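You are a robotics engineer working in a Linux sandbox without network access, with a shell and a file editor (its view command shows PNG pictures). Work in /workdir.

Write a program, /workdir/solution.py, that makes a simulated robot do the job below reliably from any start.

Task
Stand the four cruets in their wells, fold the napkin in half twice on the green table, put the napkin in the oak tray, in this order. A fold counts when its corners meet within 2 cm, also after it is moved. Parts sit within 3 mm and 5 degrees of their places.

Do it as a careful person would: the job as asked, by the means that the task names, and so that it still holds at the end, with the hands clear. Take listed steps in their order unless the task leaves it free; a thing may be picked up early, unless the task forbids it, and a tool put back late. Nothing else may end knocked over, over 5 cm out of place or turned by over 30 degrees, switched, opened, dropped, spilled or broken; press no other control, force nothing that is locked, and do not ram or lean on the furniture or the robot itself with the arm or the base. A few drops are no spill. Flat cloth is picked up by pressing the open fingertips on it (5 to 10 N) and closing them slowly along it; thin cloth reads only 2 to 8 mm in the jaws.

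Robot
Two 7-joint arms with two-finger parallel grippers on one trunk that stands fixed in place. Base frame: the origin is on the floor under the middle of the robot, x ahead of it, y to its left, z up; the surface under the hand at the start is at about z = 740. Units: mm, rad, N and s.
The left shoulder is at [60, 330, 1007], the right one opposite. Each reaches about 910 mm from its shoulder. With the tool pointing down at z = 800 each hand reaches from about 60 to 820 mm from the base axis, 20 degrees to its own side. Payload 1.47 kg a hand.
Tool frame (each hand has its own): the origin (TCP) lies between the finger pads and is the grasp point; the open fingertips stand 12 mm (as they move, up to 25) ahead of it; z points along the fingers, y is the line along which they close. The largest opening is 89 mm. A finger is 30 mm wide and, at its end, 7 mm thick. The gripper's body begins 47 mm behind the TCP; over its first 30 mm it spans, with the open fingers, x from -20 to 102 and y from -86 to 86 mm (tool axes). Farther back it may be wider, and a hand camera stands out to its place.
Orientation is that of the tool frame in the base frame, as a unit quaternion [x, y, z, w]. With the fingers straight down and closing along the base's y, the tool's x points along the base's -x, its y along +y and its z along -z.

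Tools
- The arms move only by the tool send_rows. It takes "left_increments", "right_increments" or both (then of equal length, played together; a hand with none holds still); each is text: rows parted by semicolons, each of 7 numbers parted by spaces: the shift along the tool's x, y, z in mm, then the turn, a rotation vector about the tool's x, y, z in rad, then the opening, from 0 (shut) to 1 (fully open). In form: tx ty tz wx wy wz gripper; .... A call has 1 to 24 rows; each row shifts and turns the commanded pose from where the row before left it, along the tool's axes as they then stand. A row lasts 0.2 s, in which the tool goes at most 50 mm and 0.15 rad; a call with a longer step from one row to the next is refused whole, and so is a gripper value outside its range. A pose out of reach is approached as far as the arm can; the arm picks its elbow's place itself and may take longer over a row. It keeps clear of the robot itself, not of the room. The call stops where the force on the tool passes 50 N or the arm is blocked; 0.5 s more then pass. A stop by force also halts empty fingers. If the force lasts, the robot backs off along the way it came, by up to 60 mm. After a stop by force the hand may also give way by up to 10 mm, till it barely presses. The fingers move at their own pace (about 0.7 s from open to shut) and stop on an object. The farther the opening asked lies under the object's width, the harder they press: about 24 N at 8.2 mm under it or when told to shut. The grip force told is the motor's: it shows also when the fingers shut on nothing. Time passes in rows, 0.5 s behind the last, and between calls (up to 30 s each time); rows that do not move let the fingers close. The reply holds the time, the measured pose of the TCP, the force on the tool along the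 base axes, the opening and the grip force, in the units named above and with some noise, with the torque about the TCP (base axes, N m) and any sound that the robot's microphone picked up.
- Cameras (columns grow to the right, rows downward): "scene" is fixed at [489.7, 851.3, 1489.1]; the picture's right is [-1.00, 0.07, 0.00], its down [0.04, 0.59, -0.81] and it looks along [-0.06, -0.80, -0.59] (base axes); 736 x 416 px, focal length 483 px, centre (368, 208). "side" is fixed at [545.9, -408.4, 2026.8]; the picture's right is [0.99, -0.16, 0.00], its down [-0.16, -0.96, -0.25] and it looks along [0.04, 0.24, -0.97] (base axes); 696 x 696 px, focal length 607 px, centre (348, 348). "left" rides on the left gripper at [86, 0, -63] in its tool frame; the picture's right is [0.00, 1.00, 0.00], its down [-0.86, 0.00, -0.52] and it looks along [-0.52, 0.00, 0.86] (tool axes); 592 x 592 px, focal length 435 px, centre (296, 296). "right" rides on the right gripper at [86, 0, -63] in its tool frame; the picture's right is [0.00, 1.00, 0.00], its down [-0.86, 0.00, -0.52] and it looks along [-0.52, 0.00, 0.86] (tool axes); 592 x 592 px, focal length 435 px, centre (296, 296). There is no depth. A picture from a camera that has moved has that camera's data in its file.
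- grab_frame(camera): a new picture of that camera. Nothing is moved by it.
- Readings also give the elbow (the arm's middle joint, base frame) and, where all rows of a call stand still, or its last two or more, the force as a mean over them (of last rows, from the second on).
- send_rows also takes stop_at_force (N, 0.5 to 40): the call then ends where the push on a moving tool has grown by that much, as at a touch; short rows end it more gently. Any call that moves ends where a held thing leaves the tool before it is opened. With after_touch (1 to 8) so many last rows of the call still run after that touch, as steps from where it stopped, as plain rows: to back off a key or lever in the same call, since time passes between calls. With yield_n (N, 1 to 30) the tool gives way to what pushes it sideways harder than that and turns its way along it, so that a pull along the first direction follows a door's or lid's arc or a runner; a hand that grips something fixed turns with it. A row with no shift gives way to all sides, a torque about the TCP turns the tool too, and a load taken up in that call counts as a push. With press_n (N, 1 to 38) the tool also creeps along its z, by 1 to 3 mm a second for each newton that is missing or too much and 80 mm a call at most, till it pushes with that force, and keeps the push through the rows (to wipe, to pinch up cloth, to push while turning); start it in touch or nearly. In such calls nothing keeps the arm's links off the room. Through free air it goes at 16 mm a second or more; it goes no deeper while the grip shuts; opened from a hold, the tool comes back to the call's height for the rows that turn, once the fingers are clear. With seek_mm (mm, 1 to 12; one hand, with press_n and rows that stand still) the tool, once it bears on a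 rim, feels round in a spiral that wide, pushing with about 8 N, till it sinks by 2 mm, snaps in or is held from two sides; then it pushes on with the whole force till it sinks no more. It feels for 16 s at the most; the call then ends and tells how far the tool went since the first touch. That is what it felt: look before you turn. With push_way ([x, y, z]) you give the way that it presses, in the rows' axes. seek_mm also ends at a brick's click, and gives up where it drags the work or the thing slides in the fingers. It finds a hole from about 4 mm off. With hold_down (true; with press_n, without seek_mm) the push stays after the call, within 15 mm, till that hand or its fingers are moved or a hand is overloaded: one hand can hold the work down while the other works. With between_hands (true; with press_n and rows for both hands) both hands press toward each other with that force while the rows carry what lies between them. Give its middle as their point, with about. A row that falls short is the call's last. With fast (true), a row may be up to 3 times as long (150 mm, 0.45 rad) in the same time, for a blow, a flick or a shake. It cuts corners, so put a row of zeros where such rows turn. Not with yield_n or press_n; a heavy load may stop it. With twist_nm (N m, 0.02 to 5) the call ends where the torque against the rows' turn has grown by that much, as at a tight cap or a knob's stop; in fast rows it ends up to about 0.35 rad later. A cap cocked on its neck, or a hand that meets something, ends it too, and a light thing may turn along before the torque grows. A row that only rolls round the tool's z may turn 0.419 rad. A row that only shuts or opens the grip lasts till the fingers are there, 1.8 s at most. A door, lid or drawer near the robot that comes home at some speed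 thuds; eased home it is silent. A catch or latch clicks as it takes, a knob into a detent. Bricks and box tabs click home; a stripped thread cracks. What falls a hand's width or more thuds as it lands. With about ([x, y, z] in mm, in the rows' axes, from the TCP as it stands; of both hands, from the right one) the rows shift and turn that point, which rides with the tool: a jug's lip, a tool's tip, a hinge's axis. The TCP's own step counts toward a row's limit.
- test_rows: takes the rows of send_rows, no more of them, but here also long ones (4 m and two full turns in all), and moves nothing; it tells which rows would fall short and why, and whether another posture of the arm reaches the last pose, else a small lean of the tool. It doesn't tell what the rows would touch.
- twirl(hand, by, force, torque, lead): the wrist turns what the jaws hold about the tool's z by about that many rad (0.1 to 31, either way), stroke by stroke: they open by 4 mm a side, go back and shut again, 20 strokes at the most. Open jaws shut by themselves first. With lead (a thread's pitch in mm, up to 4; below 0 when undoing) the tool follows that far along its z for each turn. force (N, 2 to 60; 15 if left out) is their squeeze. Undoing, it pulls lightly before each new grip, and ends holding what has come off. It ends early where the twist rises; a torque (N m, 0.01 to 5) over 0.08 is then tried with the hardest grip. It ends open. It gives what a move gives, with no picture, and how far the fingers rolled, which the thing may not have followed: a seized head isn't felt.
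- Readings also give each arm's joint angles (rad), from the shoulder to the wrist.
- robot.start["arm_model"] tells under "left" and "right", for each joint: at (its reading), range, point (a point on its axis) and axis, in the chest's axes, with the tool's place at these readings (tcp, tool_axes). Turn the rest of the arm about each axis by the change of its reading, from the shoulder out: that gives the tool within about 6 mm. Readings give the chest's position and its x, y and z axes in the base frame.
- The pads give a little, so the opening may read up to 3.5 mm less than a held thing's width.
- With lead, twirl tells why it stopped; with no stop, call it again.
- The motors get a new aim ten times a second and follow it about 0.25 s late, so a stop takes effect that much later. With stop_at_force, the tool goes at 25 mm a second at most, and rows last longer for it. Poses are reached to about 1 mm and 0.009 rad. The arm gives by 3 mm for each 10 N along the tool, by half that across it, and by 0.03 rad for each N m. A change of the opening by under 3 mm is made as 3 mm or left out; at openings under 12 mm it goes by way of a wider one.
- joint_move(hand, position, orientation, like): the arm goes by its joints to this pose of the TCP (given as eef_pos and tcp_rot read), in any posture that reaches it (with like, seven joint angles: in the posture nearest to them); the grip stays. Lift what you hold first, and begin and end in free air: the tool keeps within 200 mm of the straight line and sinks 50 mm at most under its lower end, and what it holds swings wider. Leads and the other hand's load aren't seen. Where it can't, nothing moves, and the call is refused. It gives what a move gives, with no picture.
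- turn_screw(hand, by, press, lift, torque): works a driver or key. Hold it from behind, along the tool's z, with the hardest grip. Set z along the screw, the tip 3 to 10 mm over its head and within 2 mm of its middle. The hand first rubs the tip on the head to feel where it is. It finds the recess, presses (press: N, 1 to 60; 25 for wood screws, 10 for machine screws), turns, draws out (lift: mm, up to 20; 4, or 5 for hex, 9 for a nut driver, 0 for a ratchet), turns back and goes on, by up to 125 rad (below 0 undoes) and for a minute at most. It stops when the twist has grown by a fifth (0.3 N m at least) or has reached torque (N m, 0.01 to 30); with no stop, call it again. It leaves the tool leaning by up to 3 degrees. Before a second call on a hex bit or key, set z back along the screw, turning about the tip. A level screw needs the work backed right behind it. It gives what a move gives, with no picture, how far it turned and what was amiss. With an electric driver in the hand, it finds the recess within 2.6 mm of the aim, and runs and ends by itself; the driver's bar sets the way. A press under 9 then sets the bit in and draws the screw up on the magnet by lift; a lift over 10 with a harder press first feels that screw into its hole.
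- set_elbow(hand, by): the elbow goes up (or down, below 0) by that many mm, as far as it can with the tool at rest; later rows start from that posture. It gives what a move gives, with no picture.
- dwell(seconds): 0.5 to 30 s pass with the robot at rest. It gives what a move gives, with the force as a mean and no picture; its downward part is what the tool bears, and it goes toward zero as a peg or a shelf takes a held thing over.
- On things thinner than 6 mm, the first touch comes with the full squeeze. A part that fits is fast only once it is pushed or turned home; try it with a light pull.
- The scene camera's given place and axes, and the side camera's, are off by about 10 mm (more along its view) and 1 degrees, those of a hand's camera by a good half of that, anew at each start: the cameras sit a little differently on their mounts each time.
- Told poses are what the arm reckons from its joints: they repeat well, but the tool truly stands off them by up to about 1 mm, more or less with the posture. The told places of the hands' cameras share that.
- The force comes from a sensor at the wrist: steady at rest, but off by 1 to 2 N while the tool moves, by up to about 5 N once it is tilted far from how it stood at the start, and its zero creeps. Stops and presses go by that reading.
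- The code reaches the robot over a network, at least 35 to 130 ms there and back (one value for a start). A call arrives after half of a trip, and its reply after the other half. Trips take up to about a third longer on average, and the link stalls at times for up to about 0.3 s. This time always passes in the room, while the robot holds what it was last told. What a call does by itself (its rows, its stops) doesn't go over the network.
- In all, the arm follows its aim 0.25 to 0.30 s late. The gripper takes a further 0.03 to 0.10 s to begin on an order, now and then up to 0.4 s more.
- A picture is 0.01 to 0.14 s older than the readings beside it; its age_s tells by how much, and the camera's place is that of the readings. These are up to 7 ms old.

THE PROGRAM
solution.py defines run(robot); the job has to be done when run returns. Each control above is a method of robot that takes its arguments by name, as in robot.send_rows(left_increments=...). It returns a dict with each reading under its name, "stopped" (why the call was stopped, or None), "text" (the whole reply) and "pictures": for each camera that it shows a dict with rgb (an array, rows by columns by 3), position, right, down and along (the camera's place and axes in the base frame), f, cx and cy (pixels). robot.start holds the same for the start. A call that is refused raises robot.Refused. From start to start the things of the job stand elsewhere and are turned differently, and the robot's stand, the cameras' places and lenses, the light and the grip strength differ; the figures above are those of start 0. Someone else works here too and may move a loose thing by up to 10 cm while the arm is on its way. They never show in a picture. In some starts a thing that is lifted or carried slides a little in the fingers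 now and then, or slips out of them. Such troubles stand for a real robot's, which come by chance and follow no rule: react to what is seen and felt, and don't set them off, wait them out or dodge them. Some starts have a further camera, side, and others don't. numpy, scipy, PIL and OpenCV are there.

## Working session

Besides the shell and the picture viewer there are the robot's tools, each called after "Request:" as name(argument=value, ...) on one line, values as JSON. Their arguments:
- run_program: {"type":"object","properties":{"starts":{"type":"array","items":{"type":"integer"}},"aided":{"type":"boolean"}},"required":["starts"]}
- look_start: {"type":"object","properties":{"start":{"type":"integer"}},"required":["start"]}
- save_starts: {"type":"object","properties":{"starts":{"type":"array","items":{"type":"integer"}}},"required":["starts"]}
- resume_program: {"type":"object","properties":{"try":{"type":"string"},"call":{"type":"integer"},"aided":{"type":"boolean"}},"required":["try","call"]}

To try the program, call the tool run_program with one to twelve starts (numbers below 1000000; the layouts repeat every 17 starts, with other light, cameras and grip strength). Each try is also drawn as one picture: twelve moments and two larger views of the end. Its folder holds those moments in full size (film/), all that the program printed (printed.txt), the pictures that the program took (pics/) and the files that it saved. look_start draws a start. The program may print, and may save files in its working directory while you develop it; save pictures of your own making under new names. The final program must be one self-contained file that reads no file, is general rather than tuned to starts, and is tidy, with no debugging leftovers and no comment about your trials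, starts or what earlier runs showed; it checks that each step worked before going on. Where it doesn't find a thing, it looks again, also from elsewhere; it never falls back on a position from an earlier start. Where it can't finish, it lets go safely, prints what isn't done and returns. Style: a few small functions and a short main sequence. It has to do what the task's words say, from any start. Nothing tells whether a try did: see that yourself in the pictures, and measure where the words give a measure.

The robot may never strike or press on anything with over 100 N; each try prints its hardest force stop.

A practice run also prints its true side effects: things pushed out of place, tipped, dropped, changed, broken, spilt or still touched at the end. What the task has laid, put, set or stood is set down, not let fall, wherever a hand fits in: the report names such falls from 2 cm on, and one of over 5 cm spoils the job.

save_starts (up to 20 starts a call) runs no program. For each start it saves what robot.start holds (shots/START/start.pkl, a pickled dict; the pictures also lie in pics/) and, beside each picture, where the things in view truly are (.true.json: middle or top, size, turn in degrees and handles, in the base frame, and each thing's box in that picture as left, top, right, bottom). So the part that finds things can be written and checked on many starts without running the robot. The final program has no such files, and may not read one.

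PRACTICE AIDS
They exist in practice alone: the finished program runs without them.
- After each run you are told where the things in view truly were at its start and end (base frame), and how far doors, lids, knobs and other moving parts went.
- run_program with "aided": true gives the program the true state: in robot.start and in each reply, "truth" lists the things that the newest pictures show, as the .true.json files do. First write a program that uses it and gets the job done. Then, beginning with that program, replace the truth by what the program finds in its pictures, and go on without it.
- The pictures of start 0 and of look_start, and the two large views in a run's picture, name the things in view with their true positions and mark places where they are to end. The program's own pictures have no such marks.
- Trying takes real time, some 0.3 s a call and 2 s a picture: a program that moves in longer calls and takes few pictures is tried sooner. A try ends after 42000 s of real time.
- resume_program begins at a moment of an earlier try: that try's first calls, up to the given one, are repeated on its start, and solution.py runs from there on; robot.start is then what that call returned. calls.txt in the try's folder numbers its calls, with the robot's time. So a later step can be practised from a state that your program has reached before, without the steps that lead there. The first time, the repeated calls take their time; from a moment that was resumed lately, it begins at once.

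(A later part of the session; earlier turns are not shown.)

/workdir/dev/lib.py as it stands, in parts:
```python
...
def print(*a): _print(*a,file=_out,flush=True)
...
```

Request:
run_program(starts=[3729,3730,3731,3732,3733,3734,3735,3736,3737,3738,3739,3740])

```text
start 3729: the program ran to its end; ended at 450 s after 337 calls; force stops 0; side effects: none; picture: runs/106_start3729/film.png
truly, at the start (base frame, mm): salt shaker middle [663.0, 227.0, 771.0], turned 57.0 degrees; pepper shaker middle [487.0, 255.0, 773.0], turned 172.0 degrees; vinegar cruet middle [361.0, 366.0, 785.0], turned -7.0 degrees; oil cruet middle [251.0, 401.0, 785.0], turned -129.0 degrees; napkin middle [408.0, 55.0, 741.0], its own corners [[592.0, -96.0, 741.0], [558.0, 238.0, 741.0], [224.0, 204.0, 741.0], [254.0, -125.0, 741.0]], 100% lying open; green table top [595.0, -33.0, 740.0], turned 90.0 degrees; oak tray top [374.0, -330.0, 748.0], turned 90.0 degrees; oak tray middle [410.0, -330.0, 752.0], turned -90.0 degrees; tray leaflet middle [780.0, -297.0, 873.0], turned -95.0 degrees
truly, at the end (base frame, mm): salt shaker middle [530.0, -233.0, 779.0], turned 33.0 degrees; pepper shaker middle [530.0, -288.0, 781.0], turned 162.0 degrees; vinegar cruet middle [530.0, -348.0, 793.0], turned -51.0 degrees; oil cruet middle [531.0, -417.0, 793.0], turned 174.0 degrees; napkin middle [376.0, -328.0, 750.0], its own corners [[300.0, -243.0, 749.0], [301.0, -242.0, 750.0], [300.0, -242.0, 751.0], [298.0, -248.0, 749.0]], 26% lying open; green table top [595.0, -33.0, 740.0], turned 90.0 degrees; oak tray top [374.0, -330.0, 748.0], turned 90.0 degrees; oak tray middle [410.0, -330.0, 752.0], turned -90.0 degrees; tray leaflet middle [780.0, -297.0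, 873.0], turned -95.0 degrees
The cruets stand in their wells and the folded napkin lies in the tray.

start 3730: the program ran to its end; ended at 415 s after 290 calls; force stops 0; side effects: none; picture: runs/106_start3730/film.png
truly, at the start (base frame, mm): salt shaker middle [504.0, 254.0, 771.0], turned 40.0 degrees; pepper shaker middle [486.0, 147.0, 773.0], turned 158.0 degrees; vinegar cruet middle [672.0, 227.0, 785.0], turned -104.0 degrees; oil cruet middle [411.0, 114.0, 785.0], turned 60.0 degrees; napkin middle [595.0, -68.0, 741.0], its own corners [[786.0, -210.0, 741.0], [736.0, 122.0, 741.0], [404.0, 72.0, 741.0], [450.0, -256.0, 741.0]], 100% lying open; green table top [745.0, -133.0, 740.0], turned 90.0 degrees; oak tray top [524.0, -430.0, 748.0], turned 90.0 degrees
truly, at the end (base frame, mm): salt shaker middle [679.0, -334.0, 779.0], turned 30.0 degrees; pepper shaker middle [679.0, -389.0, 781.0], turned -145.0 degrees; vinegar cruet middle [679.0, -449.0, 793.0], turned -101.0 degrees; oil cruet middle [679.0, -518.0, 793.0], turned 58.0 degrees; napkin middle [520.0, -430.0, 750.0], its own corners [[443.0, -347.0, 750.0], [441.0, -346.0, 751.0], [440.0, -346.0, 752.0], [443.0, -350.0, 749.0]], 26% lying open; green table top [745.0, -133.0, 740.0], turned 90.0 degrees; oak tray top [524.0, -430.0, 748.0], turned 90.0 degrees; oak tray middle [560.0, -430.0, 752.0], turned -90.0 degrees; tray leaflet middle [917.0, -283.0, 873.0], turned -94.0 degrees
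The cruets stand in their wells and the folded napkin lies in the tray.

start 3731: the program ran to its end; ended at 493 s after 339 calls; force stops 0; side effects: none; picture: runs/106_start3731/film.png
truly, at the start (base frame, mm): salt shaker middle [315.0, 330.0, 771.0], turned -113.0 degrees; pepper shaker middle [484.0, 406.0, 773.0], turned 5.0 degrees; vinegar cruet middle [437.0, 273.0, 785.0], turned 61.0 degrees; oil cruet middle [549.0, 380.0, 785.0], turned -164.0 degrees; napkin middle [428.0, 4.0, 741.0], its own corners [[613.0, -146.0, 741.0], [577.0, 188.0, 741.0], [243.0, 152.0, 741.0], [275.0, -177.0, 741.0]], 100% lying open; green table top [595.0, -33.0, 740.0], turned 90.0 degrees; oak tray top [374.0, -330.0, 748.0], turned 90.0 degrees; oak tray middle [410.0, -330.0, 752.0], turned -90.0 degrees; tray leaflet middle [802.0, -276.0, 873.0], turned -79.0 degrees
truly, at the end (base frame, mm): salt shaker middle [530.0, -233.0, 779.0], turned -117.0 degrees; pepper shaker middle [531.0, -289.0, 781.0], turned -31.0 degrees; vinegar cruet middle [531.0, -349.0, 793.0], turned 47.0 degrees; oil cruet middle [532.0, -419.0, 793.0], turned 168.0 degrees; napkin middle [375.0, -328.0, 750.0], its own corners [[297.0, -245.0, 750.0], [296.0, -245.0, 751.0], [295.0, -245.0, 752.0], [297.0, -248.0, 749.0]], 26% lying open; green table top [595.0, -33.0, 740.0], turned 90.0 degrees; oak tray top [375.0, -331.0, 748.0], turned 90.0 degrees; oak tray middle [411.0, -331.0, 752.0], turned -90.0 degrees; tray leaflet middle [802.0, -276.0, 873.0], turned -79.0 degrees
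The cruets stand in their wells and the folded napkin lies in the tray.

start 3732: the program ran to its end; ended at 490 s after 351 calls; force stops 0; side effects: none; picture: runs/106_start3732/film.png
truly, at the start (base frame, mm): salt shaker middle [593.0, 268.0, 771.0], turned 112.0 degrees; pepper shaker middle [343.0, 316.0, 773.0], turned -168.0 degrees; vinegar cruet middle [490.0, 387.0, 785.0], turned 1.0 degrees; oil cruet middle [766.0, 340.0, 785.0], turned -51.0 degrees; napkin middle [447.0, 63.0, 741.0], its own corners [[642.0, -74.0, 741.0], [583.0, 257.0, 741.0], [253.0, 198.0, 741.0], [307.0, -129.0, 741.0]], 100% lying open; green table top [645.0, -33.0, 740.0], turned 90.0 degrees; oak tray top [424.0, -330.0, 748.0], turned 90.0 degrees; oak tray middle [460.0, -330.0, 752.0], turned -90.0 degrees; tray leaflet middle [850.0, -193.0, 873.0], turned -98.0 degrees
truly, at the end (base frame, mm): salt shaker middle [580.0, -232.0, 779.0], turned 87.0 degrees; pepper shaker middle [579.0, -288.0, 781.0], turned 160.0 degrees; vinegar cruet middle [579.0, -347.0, 793.0], turned -33.0 degrees; oil cruet middle [578.0, -415.0, 793.0], turned -84.0 degrees; napkin middle [424.0, -326.0, 750.0], its own corners [[349.0, -241.0, 749.0], [348.0, -241.0, 750.0], [348.0, -240.0, 751.0], [348.0, -245.0, 749.0]], 26% lying open; green table top [645.0, -33.0, 740.0], turned 90.0 degrees; oak tray top [423.0, -329.0, 748.0], turned 90.0 degrees; oak tray middle [459.0, -329.0, 752.0], turned -90.0 degrees; tray leaflet middle [850.0, -193.0, 873.0], turned -98.0 degrees
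The cruets stand in their wells and the folded napkin lies in the tray.

start 3733: the program ran to its end; ended at 408 s after 292 calls; force stops 0; side effects: none; picture: runs/106_start3733/film.png
truly, at the start (base frame, mm): salt shaker middle [468.0, 98.0, 772.0], turned -145.0 degrees; pepper shaker middle [372.0, 79.0, 774.0], turned -16.0 degrees; vinegar cruet middle [440.0, 207.0, 785.0], turned 92.0 degrees; oil cruet middle [516.0, 232.0, 785.0], turned -21.0 degrees; napkin middle [410.0, -77.0, 742.0], its own corners [[610.0, -204.0, 741.0], [540.0, 114.0, 741.0], [213.0, 50.0, 741.0], [278.0, -273.0, 741.0]], 98% lying open; green table top [595.0, -183.0, 740.0], turned 90.0 degrees; oak tray top [374.0, -480.0, 748.0], turned 90.0 degrees; oak tray middle [410.0, -480.0, 752.0], turned -90.0 degrees
truly, at the end (base frame, mm): salt shaker middle [531.0, -385.0, 779.0], turned -101.0 degrees; pepper shaker middle [529.0, -440.0, 781.0], turned -20.0 degrees; vinegar cruet middle [531.0, -501.0, 793.0], turned 10.0 degrees; oil cruet middle [530.0, -567.0, 793.0], turned -29.0 degrees; napkin middle [375.0, -477.0, 750.0], its own corners [[299.0, -393.0, 749.0], [298.0, -393.0, 750.0], [297.0, -393.0, 751.0], [298.0, -397.0, 749.0]], 26% lying open; green table top [595.0, -183.0, 740.0], turned 90.0 degrees; oak tray top [374.0, -480.0, 748.0], turned 90.0 degrees; oak tray middle [410.0, -480.0, 752.0], turned -90.0 degrees; tray leaflet middle [811.0, -372.0, 873.0], turned -99.0 degrees
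The cruets stand in their wells and the folded napkin lies in the tray.

start 3734: the program ran to its end; ended at 421 s after 298 calls; force stops 0; side effects: none; picture: runs/106_start3734/film.png
truly, at the start (base frame, mm): salt shaker middle [424.0, 228.0, 771.0], turned 151.0 degrees; pepper shaker middle [724.0, 218.0, 773.0], turned 13.0 degrees; vinegar cruet middle [520.0, 232.0, 785.0], turned 95.0 degrees; oil cruet middle [713.0, 292.0, 785.0], turned -131.0 degrees; napkin middle [518.0, 11.0, 741.0], its own corners [[707.0, -134.0, 741.0], [661.0, 200.0, 741.0], [329.0, 154.0, 741.0], [371.0, -174.0, 741.0]], 100% lying open; green table top [695.0, -33.0, 740.0], turned 90.0 degrees; oak tray top [474.0, -330.0, 748.0], turned 90.0 degrees; oak tray middle [510.0, -330.0, 752.0], turned -90.0 degrees
truly, at the end (base frame, mm): salt shaker middle [630.0, -233.0, 779.0], turned -151.0 degrees; pepper shaker middle [629.0, -288.0, 781.0], turned -1.0 degrees; vinegar cruet middle [630.0, -349.0, 793.0], turned 79.0 degrees; oil cruet middle [630.0, -416.0, 793.0], turned -146.0 degrees; napkin middle [475.0, -329.0, 750.0], its own corners [[400.0, -243.0, 749.0], [400.0, -242.0, 750.0], [399.0, -242.0, 751.0], [400.0, -246.0, 749.0]], 26% lying open; green table top [695.0, -33.0, 740.0], turned 90.0 degrees; oak tray top [474.0, -330.0, 748.0], turned 90.0 degrees; oak tray middle [510.0, -330.0, 752.0], turned -90.0 degrees; tray leaflet middle [928.0, -227.0, 873.0], turned -94.0 degrees
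The cruets stand in their wells and the folded napkin lies in the tray.

start 3735: the program ran to its end; ended at 426 s after 314 calls; force stops 0; side effects: none; picture: runs/106_start3735/film.png
truly, at the start (base frame, mm): salt shaker middle [403.0, 198.0, 771.0], turned -10.0 degrees; pepper shaker middle [772.0, 210.0, 773.0], turned -160.0 degrees; vinegar cruet middle [435.0, 279.0, 785.0], turned -93.0 degrees; oil cruet middle [553.0, 280.0, 785.0], turned 90.0 degrees; napkin middle [595.0, -18.0, 741.0], its own corners [[786.0, -160.0, 741.0], [736.0, 172.0, 741.0], [404.0, 122.0, 741.0], [450.0, -206.0, 741.0]], 100% lying open; green table top [745.0, -83.0, 740.0], turned 90.0 degrees; oak tray top [524.0, -380.0, 748.0], turned 90.0 degrees; oak tray middle [560.0, -380.0, 752.0], turned -90.0 degrees
truly, at the end (base frame, mm): salt shaker middle [679.0, -282.0, 779.0], turned -17.0 degrees; pepper shaker middle [680.0, -338.0, 781.0], turned -160.0 degrees; vinegar cruet middle [680.0, -398.0, 793.0], turned -107.0 degrees; oil cruet middle [681.0, -468.0, 793.0], turned 77.0 degrees; napkin middle [526.0, -382.0, 750.0], its own corners [[454.0, -295.0, 749.0], [451.0, -294.0, 750.0], [450.0, -294.0, 751.0], [452.0, -302.0, 749.0]], 26% lying open; green table top [745.0, -83.0, 740.0], turned 90.0 degrees; oak tray top [524.0, -380.0, 748.0], turned 90.0 degrees; oak tray middle [560.0, -380.0, 752.0], turned -90.0 degrees; tray leaflet middle [934.0, -325.0, 873.0], turned -95.0 degrees
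The cruets stand in their wells and the folded napkin lies in the tray.

start 3736: the program ran to its end; ended at 386 s after 290 calls; force stops 0; side effects: none; picture: runs/106_start3736/film.png
truly, at the start (base frame, mm): salt shaker middle [390.0, 163.0, 771.0], turned -85.0 degrees; pepper shaker middle [387.0, 339.0, 773.0], turned -53.0 degrees; vinegar cruet middle [342.0, 250.0, 785.0], turned -61.0 degrees; oil cruet middle [699.0, 331.0, 785.0], turned 25.0 degrees; napkin middle [417.0, -29.0, 741.0], its own corners [[605.0, -175.0, 741.0], [562.0, 158.0, 741.0], [229.0, 115.0, 741.0], [268.0, -213.0, 741.0]], 100% lying open; green table top [595.0, -83.0, 740.0], turned 90.0 degrees; oak tray top [374.0, -380.0, 748.0], turned 90.0 degrees; oak tray middle [410.0, -380.0, 752.0], turned -90.0 degrees; tray leaflet middle [771.0, -316.0, 873.0], turned -97.0 degrees
truly, at the end (base frame, mm): salt shaker middle [530.0, -284.0, 779.0], turned -81.0 degrees; pepper shaker middle [532.0, -339.0, 781.0], turned -96.0 degrees; vinegar cruet middle [531.0, -400.0, 793.0], turned -64.0 degrees; oil cruet middle [530.0, -467.0, 793.0], turned 14.0 degrees; napkin middle [374.0, -377.0, 750.0], its own corners [[297.0, -294.0, 749.0], [296.0, -294.0, 750.0], [295.0, -293.0, 751.0], [296.0, -296.0, 749.0]], 26% lying open; green table top [595.0, -83.0, 740.0], turned 90.0 degrees; oak tray top [374.0, -380.0, 748.0], turned 90.0 degrees; oak tray middle [410.0, -380.0, 752.0], turned -90.0 degrees; tray leaflet middle [771.0, -316.0, 873.0], turned -97.0 degrees
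The cruets stand in their wells and the folded napkin lies in the tray.

start 3737: the program ran to its end; ended at 459 s after 321 calls; force stops 0; side effects: none; picture: runs/106_start3737/film.png
truly, at the start (base frame, mm): salt shaker middle [550.0, 281.0, 771.0], turned -129.0 degrees; pepper shaker middle [653.0, 342.0, 773.0], turned 91.0 degrees; vinegar cruet middle [408.0, 330.0, 785.0], turned 123.0 degrees; oil cruet middle [737.0, 279.0, 785.0], turned -90.0 degrees; napkin middle [521.0, 6.0, 741.0], its own corners [[701.0, -150.0, 741.0], [675.0, 186.0, 741.0], [341.0, 160.0, 741.0], [363.0, -171.0, 741.0]], 100% lying open; green table top [695.0, -33.0, 740.0], turned 90.0 degrees; oak tray top [474.0, -330.0, 748.0], turned 90.0 degrees; oak tray middle [510.0, -330.0, 752.0], turned -90.0 degrees
truly, at the end (base frame, mm): salt shaker middle [630.0, -232.0, 779.0], turned -146.0 degrees; pepper shaker middle [630.0, -288.0, 781.0], turned 65.0 degrees; vinegar cruet middle [630.0, -349.0, 793.0], turned 107.0 degrees; oil cruet middle [630.0, -417.0, 793.0], turned -108.0 degrees; napkin middle [476.0, -330.0, 750.0], its own corners [[402.0, -244.0, 749.0], [401.0, -243.0, 750.0], [400.0, -244.0, 751.0], [400.0, -249.0, 749.0]], 26% lying open; green table top [695.0, -33.0, 740.0], turned 90.0 degrees; oak tray top [474.0, -330.0, 748.0], turned 90.0 degrees; oak tray middle [510.0, -330.0, 752.0], turned -90.0 degrees; tray leaflet middle [840.0, -302.0, 873.0], turned -93.0 degrees
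The cruets stand in their wells and the folded napkin lies in the tray.

start 3738: the program ran to its end; ended at 438 s after 290 calls; force stops 0; side effects: none; picture: runs/106_start3738/film.png
truly, at the start (base frame, mm): salt shaker middle [736.0, 235.0, 771.0], turned -85.0 degrees; pepper shaker middle [496.0, 252.0, 773.0], turned -148.0 degrees; vinegar cruet middle [276.0, 271.0, 785.0], turned 28.0 degrees; oil cruet middle [433.0, 206.0, 785.0], turned -1.0 degrees; napkin middle [419.0, -33.0, 741.0], its own corners [[617.0, -167.0, 741.0], [552.0, 163.0, 741.0], [223.0, 98.0, 741.0], [283.0, -227.0, 741.0]], 100% lying open; green table top [595.0, -83.0, 740.0], turned 90.0 degrees; oak tray top [374.0, -380.0, 748.0], turned 90.0 degrees; oak tray middle [410.0, -380.0, 752.0], turned -90.0 degrees; tray leaflet middle [796.0, -339.0, 873.0], turned -75.0 degrees
truly, at the end (base frame, mm): salt shaker middle [531.0, -283.0, 779.0], turned -92.0 degrees; pepper shaker middle [530.0, -338.0, 781.0], turned -153.0 degrees; vinegar cruet middle [530.0, -400.0, 793.0], turned 28.0 degrees; oil cruet middle [530.0, -467.0, 793.0], turned 4.0 degrees; napkin middle [375.0, -377.0, 750.0], its own corners [[298.0, -293.0, 749.0], [297.0, -293.0, 750.0], [295.0, -294.0, 751.0], [297.0, -298.0, 749.0]], 26% lying open; green table top [595.0, -83.0, 740.0], turned 90.0 degrees; oak tray top [374.0, -380.0, 748.0], turned 90.0 degrees; oak tray middle [410.0, -380.0, 752.0], turned -90.0 degrees; tray leaflet middle [796.0, -339.0, 873.0], turned -75.0 degrees
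The cruets stand in their wells and the folded napkin lies in the tray.

start 3739: the program ran to its end; ended at 487 s after 349 calls; force stops 0; side effects: none; picture: runs/106_start3739/film.png
truly, at the start (base frame, mm): salt shaker middle [389.0, 217.0, 771.0], turned 177.0 degrees; pepper shaker middle [458.0, 300.0, 773.0], turned -67.0 degrees; vinegar cruet middle [601.0, 383.0, 785.0], turned -100.0 degrees; oil cruet middle [683.0, 265.0, 785.0], turned 56.0 degrees; napkin middle [578.0, 68.0, 742.0], its own corners [[768.0, -73.0, 741.0], [723.0, 249.0, 741.0], [390.0, 204.0, 740.0], [432.0, -116.0, 741.0]], 98% lying open; green table top [745.0, -33.0, 740.0], turned 90.0 degrees; oak tray top [524.0, -330.0, 748.0], turned 90.0 degrees; oak tray middle [560.0, -330.0, 752.0], turned -90.0 degrees
truly, at the end (base frame, mm): salt shaker middle [680.0, -233.0, 779.0], turned 178.0 degrees; pepper shaker middle [681.0, -287.0, 781.0], turned -101.0 degrees; vinegar cruet middle [681.0, -349.0, 793.0], turned -125.0 degrees; oil cruet middle [680.0, -415.0, 793.0], turned 33.0 degrees; napkin middle [522.0, -326.0, 750.0], its own corners [[443.0, -244.0, 749.0], [442.0, -245.0, 750.0], [440.0, -246.0, 750.0], [442.0, -250.0, 749.0]], 26% lying open; green table top [745.0, -33.0, 740.0], turned 90.0 degrees; oak tray top [524.0, -330.0, 748.0], turned 90.0 degrees; oak tray middle [560.0, -330.0, 752.0], turned -90.0 degrees; tray leaflet middle [978.0, -222.0, 873.0], turned -94.0 degrees
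The cruets stand in their wells and the folded napkin lies in the tray.

start 3740: the program ran to its end; ended at 439 s after 307 calls; force stops 0; side effects: none; picture: runs/106_start3740/film.png
truly, at the start (base frame, mm): salt shaker middle [670.0, 241.0, 771.0], turned 95.0 degrees; pepper shaker middle [401.0, 217.0, 773.0], turned 11.0 degrees; vinegar cruet middle [487.0, 240.0, 785.0], turned -128.0 degrees; oil cruet middle [587.0, 194.0, 785.0], turned 138.0 degrees; napkin middle [531.0, -85.0, 741.0], its own corners [[723.0, -226.0, 741.0], [671.0, 106.0, 741.0], [339.0, 54.0, 741.0], [387.0, -273.0, 741.0]], 100% lying open; green table top [695.0, -133.0, 740.0], turned 90.0 degrees; oak tray top [474.0, -430.0, 748.0], turned 90.0 degrees; oak tray middle [510.0, -430.0, 752.0], turned -90.0 degrees
truly, at the end (base frame, mm): salt shaker middle [630.0, -334.0, 779.0], turned 59.0 degrees; pepper shaker middle [630.0, -389.0, 781.0], turned 53.0 degrees; vinegar cruet middle [630.0, -449.0, 793.0], turned -141.0 degrees; oil cruet middle [629.0, -517.0, 793.0], turned 126.0 degrees; napkin middle [476.0, -429.0, 750.0], its own corners [[403.0, -342.0, 749.0], [401.0, -342.0, 750.0], [400.0, -342.0, 751.0], [401.0, -348.0, 749.0]], 26% lying open; green table top [695.0, -133.0, 740.0], turned 90.0 degrees; oak tray top [474.0, -430.0, 748.0], turned 90.0 degrees; oak tray middle [510.0, -430.0, 752.0], turned -90.0 degrees; tray leaflet middle [906.0, -317.0, 873.0], turned -104.0 degrees
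The cruets stand in their wells and the folded napkin lies in the tray.
```

```bash
cd /workdir; cmp solution.py solution_v11.py && echo final_build; python3 -m pyflakes solution.py 2>&1 | head; grep -n -i -E "open\(|truth|pickle|debug|trial|start [0-9]" solution.py | head; grep -c "print(" solution.py
```

```text
final_build
python3.13: No module named pyflakes
292:        def misses(trial):
295:                points, normals = outline(view, trial)
300:        values = least_squares(lambda trial: np.r_[weight * np.arcsinh(misses(trial) * 2), (trial - guess) / spread],
2
```

Request:
run_program(starts=[3741,3742,3743,3744,3745,3746,3747,3748,3749,3750,3751,3752])

```text
start 3741: the program ran to its end; ended at 408 s after 277 calls; force stops 0; side effects: none; picture: runs/107_start3741/film.png
truly, at the start (base frame, mm): salt shaker middle [371.0, 152.0, 771.0], turned -142.0 degrees; pepper shaker middle [664.0, 115.0, 773.0], turned 132.0 degrees; vinegar cruet middle [674.0, 187.0, 785.0], turned 78.0 degrees; oil cruet middle [439.0, 161.0, 785.0], turned 8.0 degrees; napkin middle [467.0, -134.0, 741.0], its own corners [[650.0, -287.0, 741.0], [619.0, 48.0, 741.0], [284.0, 17.0, 741.0], [312.0, -313.0, 741.0]], 100% lying open; green table top [645.0, -183.0, 740.0], turned 90.0 degrees; oak tray top [424.0, -480.0, 748.0], turned 90.0 degrees; oak tray middle [460.0, -480.0, 752.0], turned -90.0 degrees
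truly, at the end (base frame, mm): salt shaker middle [581.0, -383.0, 779.0], turned 122.0 degrees; pepper shaker middle [580.0, -438.0, 781.0], turned 87.0 degrees; vinegar cruet middle [580.0, -498.0, 793.0], turned 25.0 degrees; oil cruet middle [581.0, -567.0, 793.0], turned 6.0 degrees; napkin middle [425.0, -480.0, 750.0], its own corners [[349.0, -396.0, 749.0], [348.0, -395.0, 750.0], [347.0, -395.0, 751.0], [347.0, -399.0, 749.0]], 26% lying open; green table top [645.0, -183.0, 740.0], turned 90.0 degrees; oak tray top [424.0, -480.0, 748.0], turned 90.0 degrees; oak tray middle [460.0, -480.0, 752.0], turned -90.0 degrees; tray leaflet middle [832.0, -409.0, 873.0], turned -76.0 degrees
The cruets stand in their wells and the folded napkin lies in the tray.

start 3742: the program ran to its end; ended at 433 s after 324 calls; force stops 0; side effects: none; picture: runs/107_start3742/film.png
truly, at the start (base frame, mm): salt shaker middle [296.0, 328.0, 771.0], turned -48.0 degrees; pepper shaker middle [296.0, 390.0, 773.0], turned -177.0 degrees; vinegar cruet middle [480.0, 376.0, 785.0], turned 64.0 degrees; oil cruet middle [706.0, 302.0, 785.0], turned 84.0 degrees; napkin middle [445.0, 82.0, 741.0], its own corners [[636.0, -60.0, 741.0], [586.0, 272.0, 741.0], [254.0, 222.0, 741.0], [300.0, -106.0, 741.0]], 100% lying open; green table top [595.0, 17.0, 740.0], turned 90.0 degrees; oak tray top [374.0, -280.0, 748.0], turned 90.0 degrees; oak tray middle [410.0, -280.0, 752.0], turned -90.0 degrees; tray leaflet middle [816.0, -183.0, 873.0], turned -99.0 degrees
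truly, at the end (base frame, mm): salt shaker middle [531.0, -182.0, 779.0], turned -78.0 degrees; pepper shaker middle [531.0, -238.0, 781.0], turned 138.0 degrees; vinegar cruet middle [531.0, -299.0, 793.0], turned 39.0 degrees; oil cruet middle [531.0, -366.0, 793.0], turned 69.0 degrees; napkin middle [373.0, -278.0, 750.0], its own corners [[297.0, -194.0, 750.0], [296.0, -194.0, 751.0], [294.0, -194.0, 751.0], [298.0, -197.0, 749.0]], 26% lying open; green table top [595.0, 17.0, 740.0], turned 90.0 degrees; oak tray top [374.0, -280.0, 748.0], turned 90.0 degrees; oak tray middle [410.0, -280.0, 752.0], turned -90.0 degrees; tray leaflet middle [816.0, -183.0, 873.0], turned -99.0 degrees
The cruets stand in their wells and the folded napkin lies in the tray.

start 3743: the program ran to its end; ended at 458 s after 329 calls; force stops 0; side effects: none; picture: runs/107_start3743/film.png
truly, at the start (base frame, mm): salt shaker middle [350.0, 285.0, 771.0], turned 160.0 degrees; pepper shaker middle [638.0, 226.0, 773.0], turned -82.0 degrees; vinegar cruet middle [701.0, 211.0, 785.0], turned -20.0 degrees; oil cruet middle [471.0, 261.0, 785.0], turned -67.0 degrees; napkin middle [494.0, -27.0, 741.0], its own corners [[690.0, -162.0, 741.0], [627.0, 168.0, 741.0], [298.0, 106.0, 741.0], [356.0, -219.0, 741.0]], 100% lying open; green table top [695.0, -83.0, 740.0], turned 90.0 degrees; oak tray top [474.0, -380.0, 748.0], turned 90.0 degrees; oak tray middle [510.0, -380.0, 752.0], turned -90.0 degrees
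truly, at the end (base frame, mm): salt shaker middle [630.0, -284.0, 779.0], turned 156.0 degrees; pepper shaker middle [630.0, -339.0, 781.0], turned -98.0 degrees; vinegar cruet middle [630.0, -399.0, 793.0], turned -42.0 degrees; oil cruet middle [629.0, -466.0, 793.0], turned -79.0 degrees; napkin middle [470.0, -380.0, 750.0], its own corners [[390.0, -298.0, 750.0], [391.0, -298.0, 751.0], [390.0, -298.0, 751.0], [391.0, -304.0, 749.0]], 26% lying open; green table top [695.0, -83.0, 740.0], turned 90.0 degrees; oak tray top [474.0, -380.0, 748.0], turned 90.0 degrees; oak tray middle [510.0, -380.0, 752.0], turned -90.0 degrees; tray leaflet middle [867.0, -306.0, 873.0], turned -92.0 degrees
The cruets stand in their wells and the folded napkin lies in the tray.

start 3744: the program ran to its end; ended at 525 s after 368 calls; force stops 0; side effects: none; picture: runs/107_start3744/film.png
truly, at the start (base frame, mm): salt shaker middle [575.0, 254.0, 771.0], turned 114.0 degrees; pepper shaker middle [456.0, 369.0, 773.0], turned 58.0 degrees; vinegar cruet middle [427.0, 229.0, 785.0], turned -125.0 degrees; oil cruet middle [605.0, 356.0, 785.0], turned -62.0 degrees; napkin middle [563.0, 6.0, 741.0], its own corners [[766.0, -120.0, 741.0], [689.0, 205.0, 741.0], [362.0, 130.0, 741.0], [435.0, -193.0, 741.0]], 100% lying open; green table top [745.0, -33.0, 740.0], turned 90.0 degrees; oak tray top [524.0, -330.0, 748.0], turned 90.0 degrees
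truly, at the end (base frame, mm): salt shaker middle [680.0, -231.0, 779.0], turned 69.0 degrees; pepper shaker middle [681.0, -288.0, 781.0], turned 27.0 degrees; vinegar cruet middle [680.0, -349.0, 793.0], turned -123.0 degrees; oil cruet middle [681.0, -417.0, 793.0], turned -88.0 degrees; napkin middle [525.0, -329.0, 750.0], its own corners [[449.0, -246.0, 749.0], [446.0, -247.0, 750.0], [444.0, -246.0, 751.0], [447.0, -251.0, 749.0]], 26% lying open; green table top [745.0, -33.0, 740.0], turned 90.0 degrees; oak tray top [524.0, -330.0, 748.0], turned 90.0 degrees; oak tray middle [560.0, -330.0, 752.0], turned -90.0 degrees; tray leaflet middle [968.0, -187.0, 873.0], turned -73.0 degrees
The cruets stand in their wells and the folded napkin lies in the tray.

start 3745: the program ran to its end; ended at 440 s after 326 calls; force stops 0; side effects: none; picture: runs/107_start3745/film.png
truly, at the start (base frame, mm): salt shaker middle [573.0, 268.0, 771.0], turned 22.0 degrees; pepper shaker middle [443.0, 366.0, 773.0], turned 58.0 degrees; vinegar cruet middle [382.0, 187.0, 785.0], turned 175.0 degrees; oil cruet middle [310.0, 232.0, 785.0], turned -35.0 degrees; napkin middle [445.0, -18.0, 741.0], its own corners [[636.0, -160.0, 741.0], [586.0, 173.0, 741.0], [254.0, 122.0, 741.0], [300.0, -205.0, 741.0]], 100% lying open; green table top [595.0, -83.0, 740.0], turned 90.0 degrees; oak tray top [374.0, -380.0, 748.0], turned 90.0 degrees; oak tray middle [410.0, -380.0, 752.0], turned -90.0 degrees; tray leaflet middle [770.0, -246.0, 873.0], turned -98.0 degrees
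truly, at the end (base frame, mm): salt shaker middle [531.0, -281.0, 779.0], turned 0.0 degrees; pepper shaker middle [531.0, -337.0, 781.0], turned 27.0 degrees; vinegar cruet middle [532.0, -398.0, 793.0], turned 147.0 degrees; oil cruet middle [531.0, -466.0, 793.0], turned -38.0 degrees; napkin middle [375.0, -376.0, 750.0], its own corners [[301.0, -290.0, 749.0], [299.0, -291.0, 749.0], [297.0, -291.0, 750.0], [298.0, -298.0, 749.0]], 26% lying open; green table top [595.0, -83.0, 740.0], turned 90.0 degrees; oak tray top [374.0, -379.0, 748.0], turned 90.0 degrees; oak tray middle [410.0, -379.0, 752.0], turned -90.0 degrees; tray leaflet middle [770.0, -246.0, 873.0], turned -98.0 degrees
The cruets stand in their wells and the folded napkin lies in the tray.

start 3746: the program ran to its end; ended at 491 s after 336 calls; force stops 0; side effects: none; picture: runs/107_start3746/film.png
truly, at the start (base frame, mm): salt shaker middle [663.0, 227.0, 771.0], turned 57.0 degrees; pepper shaker middle [487.0, 255.0, 773.0], turned 172.0 degrees; vinegar cruet middle [361.0, 366.0, 785.0], turned -7.0 degrees; oil cruet middle [251.0, 401.0, 785.0], turned -129.0 degrees; napkin middle [408.0, 55.0, 741.0], its own corners [[592.0, -96.0, 741.0], [558.0, 238.0, 741.0], [224.0, 204.0, 741.0], [254.0, -125.0, 741.0]], 100% lying open; green table top [595.0, -33.0, 740.0], turned 90.0 degrees; oak tray top [374.0, -330.0, 748.0], turned 90.0 degrees; oak tray middle [410.0, -330.0, 752.0], turned -90.0 degrees
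truly, at the end (base frame, mm): salt shaker middle [531.0, -232.0, 779.0], turned 34.0 degrees; pepper shaker middle [530.0, -288.0, 781.0], turned 157.0 degrees; vinegar cruet middle [530.0, -348.0, 793.0], turned -34.0 degrees; oil cruet middle [531.0, -417.0, 793.0], turned 172.0 degrees; napkin middle [373.0, -327.0, 750.0], its own corners [[299.0, -241.0, 749.0], [297.0, -241.0, 750.0], [295.0, -242.0, 750.0], [297.0, -247.0, 749.0]], 26% lying open; green table top [595.0, -33.0, 740.0], turned 90.0 degrees; oak tray top [374.0, -330.0, 748.0], turned 90.0 degrees; oak tray middle [410.0, -330.0, 752.0], turned -90.0 degrees; tray leaflet middle [780.0, -297.0, 873.0], turned -95.0 degrees
The cruets stand in their wells and the folded napkin lies in the tray.

start 3747: the program ran to its end; ended at 419 s after 292 calls; force stops 0; side effects: none; picture: runs/107_start3747/film.png
truly, at the start (base frame, mm): salt shaker middle [503.0, 254.0, 771.0], turned 40.0 degrees; pepper shaker middle [486.0, 147.0, 773.0], turned 158.0 degrees; vinegar cruet middle [672.0, 227.0, 785.0], turned -104.0 degrees; oil cruet middle [411.0, 114.0, 785.0], turned 61.0 degrees; napkin middle [595.0, -68.0, 741.0], its own corners [[786.0, -210.0, 741.0], [736.0, 123.0, 741.0], [404.0, 72.0, 741.0], [450.0, -255.0, 741.0]], 100% lying open; green table top [745.0, -133.0, 740.0], turned 90.0 degrees; oak tray top [524.0, -430.0, 748.0], turned 90.0 degrees; oak tray middle [560.0, -430.0, 752.0], turned -90.0 degrees
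truly, at the end (base frame, mm): salt shaker middle [681.0, -334.0, 779.0], turned 31.0 degrees; pepper shaker middle [680.0, -387.0, 781.0], turned -163.0 degrees; vinegar cruet middle [681.0, -450.0, 793.0], turned -103.0 degrees; oil cruet middle [681.0, -517.0, 793.0], turned 56.0 degrees; napkin middle [522.0, -427.0, 750.0], its own corners [[446.0, -343.0, 749.0], [445.0, -343.0, 750.0], [444.0, -342.0, 751.0], [445.0, -346.0, 749.0]], 26% lying open; green table top [745.0, -133.0, 740.0], turned 90.0 degrees; oak tray top [524.0, -430.0, 748.0], turned 90.0 degrees; oak tray middle [560.0, -430.0, 752.0], turned -90.0 degrees; tray leaflet middle [917.0, -282.0, 873.0], turned -94.0 degrees
The cruets stand in their wells and the folded napkin lies in the tray.

start 3748: the program ran to its end; ended at 475 s after 335 calls; force stops 0; side effects: none; picture: runs/107_start3748/film.png
truly, at the start (base frame, mm): salt shaker middle [315.0, 330.0, 771.0], turned -113.0 degrees; pepper shaker middle [484.0, 406.0, 773.0], turned 5.0 degrees; vinegar cruet middle [437.0, 273.0, 785.0], turned 61.0 degrees; oil cruet middle [549.0, 379.0, 785.0], turned -164.0 degrees; napkin middle [428.0, 4.0, 741.0], its own corners [[613.0, -146.0, 741.0], [577.0, 188.0, 741.0], [243.0, 152.0, 741.0], [275.0, -177.0, 741.0]], 100% lying open; green table top [595.0, -33.0, 740.0], turned 90.0 degrees; oak tray top [374.0, -330.0, 748.0], turned 90.0 degrees; oak tray middle [410.0, -330.0, 752.0], turned -90.0 degrees; tray leaflet middle [802.0, -276.0, 873.0], turned -79.0 degrees
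truly, at the end (base frame, mm): salt shaker middle [529.0, -233.0, 779.0], turned -103.0 degrees; pepper shaker middle [530.0, -288.0, 781.0], turned -31.0 degrees; vinegar cruet middle [530.0, -350.0, 793.0], turned 35.0 degrees; oil cruet middle [530.0, -416.0, 793.0], turned 159.0 degrees; napkin middle [378.0, -332.0, 750.0], its own corners [[305.0, -245.0, 749.0], [305.0, -244.0, 750.0], [304.0, -244.0, 751.0], [303.0, -249.0, 749.0]], 26% lying open; green table top [595.0, -33.0, 740.0], turned 90.0 degrees; oak tray top [374.0, -330.0, 748.0], turned 90.0 degrees; oak tray middle [410.0, -330.0, 752.0], turned -90.0 degrees; tray leaflet middle [802.0, -276.0, 873.0], turned -79.0 degrees
The cruets stand in their wells and the folded napkin lies in the tray.

start 3749: the program ran to its end; ended at 475 s after 343 calls; force stops 0; side effects: none; picture: runs/107_start3749/film.png
truly, at the start (base frame, mm): salt shaker middle [593.0, 268.0, 771.0], turned 112.0 degrees; pepper shaker middle [343.0, 316.0, 773.0], turned -168.0 degrees; vinegar cruet middle [490.0, 387.0, 785.0], turned 1.0 degrees; oil cruet middle [766.0, 340.0, 785.0], turned -51.0 degrees; napkin middle [447.0, 63.0, 741.0], its own corners [[642.0, -74.0, 741.0], [583.0, 257.0, 741.0], [253.0, 198.0, 741.0], [307.0, -129.0, 741.0]], 100% lying open; green table top [645.0, -33.0, 740.0], turned 90.0 degrees; oak tray top [424.0, -330.0, 748.0], turned 90.0 degrees; oak tray middle [460.0, -330.0, 752.0], turned -90.0 degrees; tray leaflet middle [850.0, -193.0, 873.0], turned -98.0 degrees
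truly, at the end (base frame, mm): salt shaker middle [581.0, -233.0, 779.0], turned 102.0 degrees; pepper shaker middle [580.0, -289.0, 781.0], turned 159.0 degrees; vinegar cruet middle [580.0, -348.0, 793.0], turned -30.0 degrees; oil cruet middle [580.0, -416.0, 793.0], turned -72.0 degrees; napkin middle [426.0, -327.0, 750.0], its own corners [[349.0, -244.0, 750.0], [347.0, -243.0, 751.0], [346.0, -243.0, 752.0], [350.0, -248.0, 749.0]], 27% lying open; green table top [645.0, -33.0, 740.0], turned 90.0 degrees; oak tray top [424.0, -330.0, 748.0], turned 90.0 degrees; oak tray middle [460.0, -330.0, 752.0], turned -90.0 degrees; tray leaflet middle [850.0, -193.0, 873.0], turned -98.0 degrees
The cruets stand in their wells and the folded napkin lies in the tray.

start 3750: the program ran to its end; ended at 440 s after 303 calls; force stops 0; side effects: none; picture: runs/107_start3750/film.png
truly, at the start (base frame, mm): salt shaker middle [468.0, 98.0, 772.0], turned -145.0 degrees; pepper shaker middle [372.0, 79.0, 774.0], turned -16.0 degrees; vinegar cruet middle [440.0, 207.0, 785.0], turned 92.0 degrees; oil cruet middle [516.0, 232.0, 785.0], turned -21.0 degrees; napkin middle [410.0, -77.0, 742.0], its own corners [[610.0, -204.0, 741.0], [540.0, 114.0, 741.0], [213.0, 50.0, 741.0], [278.0, -273.0, 741.0]], 98% lying open; green table top [595.0, -183.0, 740.0], turned 90.0 degrees; oak tray top [374.0, -480.0, 748.0], turned 90.0 degrees; oak tray middle [410.0, -480.0, 752.0], turned -90.0 degrees; tray leaflet middle [811.0, -372.0, 873.0], turned -99.0 degrees
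truly, at the end (base frame, mm): salt shaker middle [531.0, -387.0, 779.0], turned -102.0 degrees; pepper shaker middle [531.0, -442.0, 781.0], turned -18.0 degrees; vinegar cruet middle [530.0, -503.0, 793.0], turned 11.0 degrees; oil cruet middle [530.0, -570.0, 793.0], turned -35.0 degrees; napkin middle [375.0, -482.0, 750.0], its own corners [[300.0, -397.0, 749.0], [299.0, -396.0, 750.0], [298.0, -396.0, 751.0], [299.0, -400.0, 749.0]], 26% lying open; green table top [595.0, -183.0, 740.0], turned 90.0 degrees; oak tray top [375.0, -482.0, 748.0], turned 90.0 degrees; oak tray middle [411.0, -482.0, 752.0], turned -90.0 degrees; tray leaflet middle [811.0, -372.0, 873.0], turned -99.0 degrees
The cruets stand in their wells and the folded napkin lies in the tray.

start 3751: the program ran to its end; ended at 464 s after 336 calls; force stops 0; side effects: none; picture: runs/107_start3751/film.png
truly, at the start (base frame, mm): salt shaker middle [424.0, 228.0, 771.0], turned 151.0 degrees; pepper shaker middle [724.0, 218.0, 773.0], turned 13.0 degrees; vinegar cruet middle [520.0, 232.0, 785.0], turned 95.0 degrees; oil cruet middle [713.0, 292.0, 785.0], turned -131.0 degrees; napkin middle [518.0, 11.0, 741.0], its own corners [[707.0, -134.0, 741.0], [661.0, 200.0, 741.0], [329.0, 154.0, 741.0], [371.0, -174.0, 741.0]], 100% lying open; green table top [695.0, -33.0, 740.0], turned 90.0 degrees; oak tray top [474.0, -330.0, 748.0], turned 90.0 degrees; oak tray middle [510.0, -330.0, 752.0], turned -90.0 degrees
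truly, at the end (base frame, mm): salt shaker middle [629.0, -233.0, 779.0], turned -155.0 degrees; pepper shaker middle [630.0, -288.0, 781.0], turned 6.0 degrees; vinegar cruet middle [629.0, -349.0, 793.0], turned 91.0 degrees; oil cruet middle [631.0, -418.0, 793.0], turned -145.0 degrees; napkin middle [475.0, -326.0, 750.0], its own corners [[399.0, -242.0, 749.0], [398.0, -242.0, 750.0], [397.0, -242.0, 751.0], [395.0, -248.0, 749.0]], 27% lying open; green table top [695.0, -33.0, 740.0], turned 90.0 degrees; oak tray top [474.0, -330.0, 748.0], turned 90.0 degrees; oak tray middle [510.0, -330.0, 752.0], turned -90.0 degrees; tray leaflet middle [928.0, -227.0, 873.0], turned -94.0 degrees
The cruets stand in their wells and the folded napkin lies in the tray.

start 3752: the program ran to its end; ended at 522 s after 354 calls; force stops 0; side effects: none; picture: runs/107_start3752/film.png
truly, at the start (base frame, mm): salt shaker middle [403.0, 198.0, 771.0], turned -10.0 degrees; pepper shaker middle [772.0, 210.0, 773.0], turned -160.0 degrees; vinegar cruet middle [435.0, 279.0, 785.0], turned -93.0 degrees; oil cruet middle [553.0, 280.0, 785.0], turned 90.0 degrees; napkin middle [595.0, -18.0, 741.0], its own corners [[786.0, -160.0, 741.0], [736.0, 173.0, 741.0], [404.0, 122.0, 741.0], [450.0, -205.0, 741.0]], 100% lying open; green table top [745.0, -83.0, 740.0], turned 90.0 degrees; oak tray top [524.0, -380.0, 748.0], turned 90.0 degrees; oak tray middle [560.0, -380.0, 752.0], turned -90.0 degrees
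truly, at the end (base frame, mm): salt shaker middle [680.0, -282.0, 779.0], turned -16.0 degrees; pepper shaker middle [680.0, -337.0, 781.0], turned -171.0 degrees; vinegar cruet middle [680.0, -399.0, 793.0], turned -101.0 degrees; oil cruet middle [681.0, -467.0, 793.0], turned 79.0 degrees; napkin middle [528.0, -380.0, 751.0], its own corners [[457.0, -293.0, 749.0], [454.0, -291.0, 750.0], [452.0, -292.0, 750.0], [456.0, -298.0, 749.0]], 26% lying open; green table top [745.0, -83.0, 740.0], turned 90.0 degrees; oak tray top [524.0, -380.0, 748.0], turned 90.0 degrees; oak tray middle [560.0, -380.0, 752.0], turned -90.0 degrees; tray leaflet middle [935.0, -325.0, 873.0], turned -95.0 degrees
The cruets stand in their wells and the folded napkin lies in the tray.
```

```bash
cd /workdir; cmp solution.py runs/107_start3752/solution.py && cmp solution.py runs/106_start3729/solution.py && echo "solution.py is the version tried"; python3 - <<'E'
from PIL import Image
import glob
im=Image.new('RGB',(6*260,2*260))
for i,d in enumerate(sorted(glob.glob('runs/107_*'))):
    f=sorted(glob.glob(d+'/pics/*_right.png'))[-1]
    im.paste(Image.open(f).convert('RGB').crop((60,40,560,540)).resize((260,260)),(i%6*260,i//6*260))
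im.save('/tmp/m.png')
E
```

```text
solution.py is the version tried
```

View /tmp/m.png

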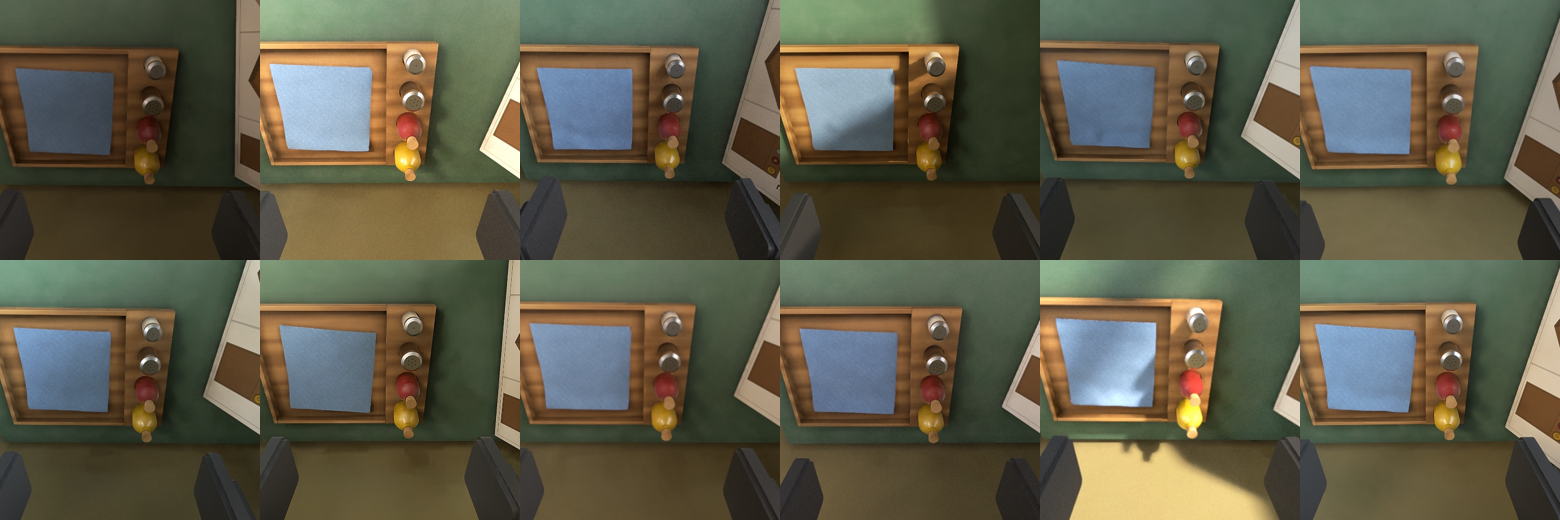

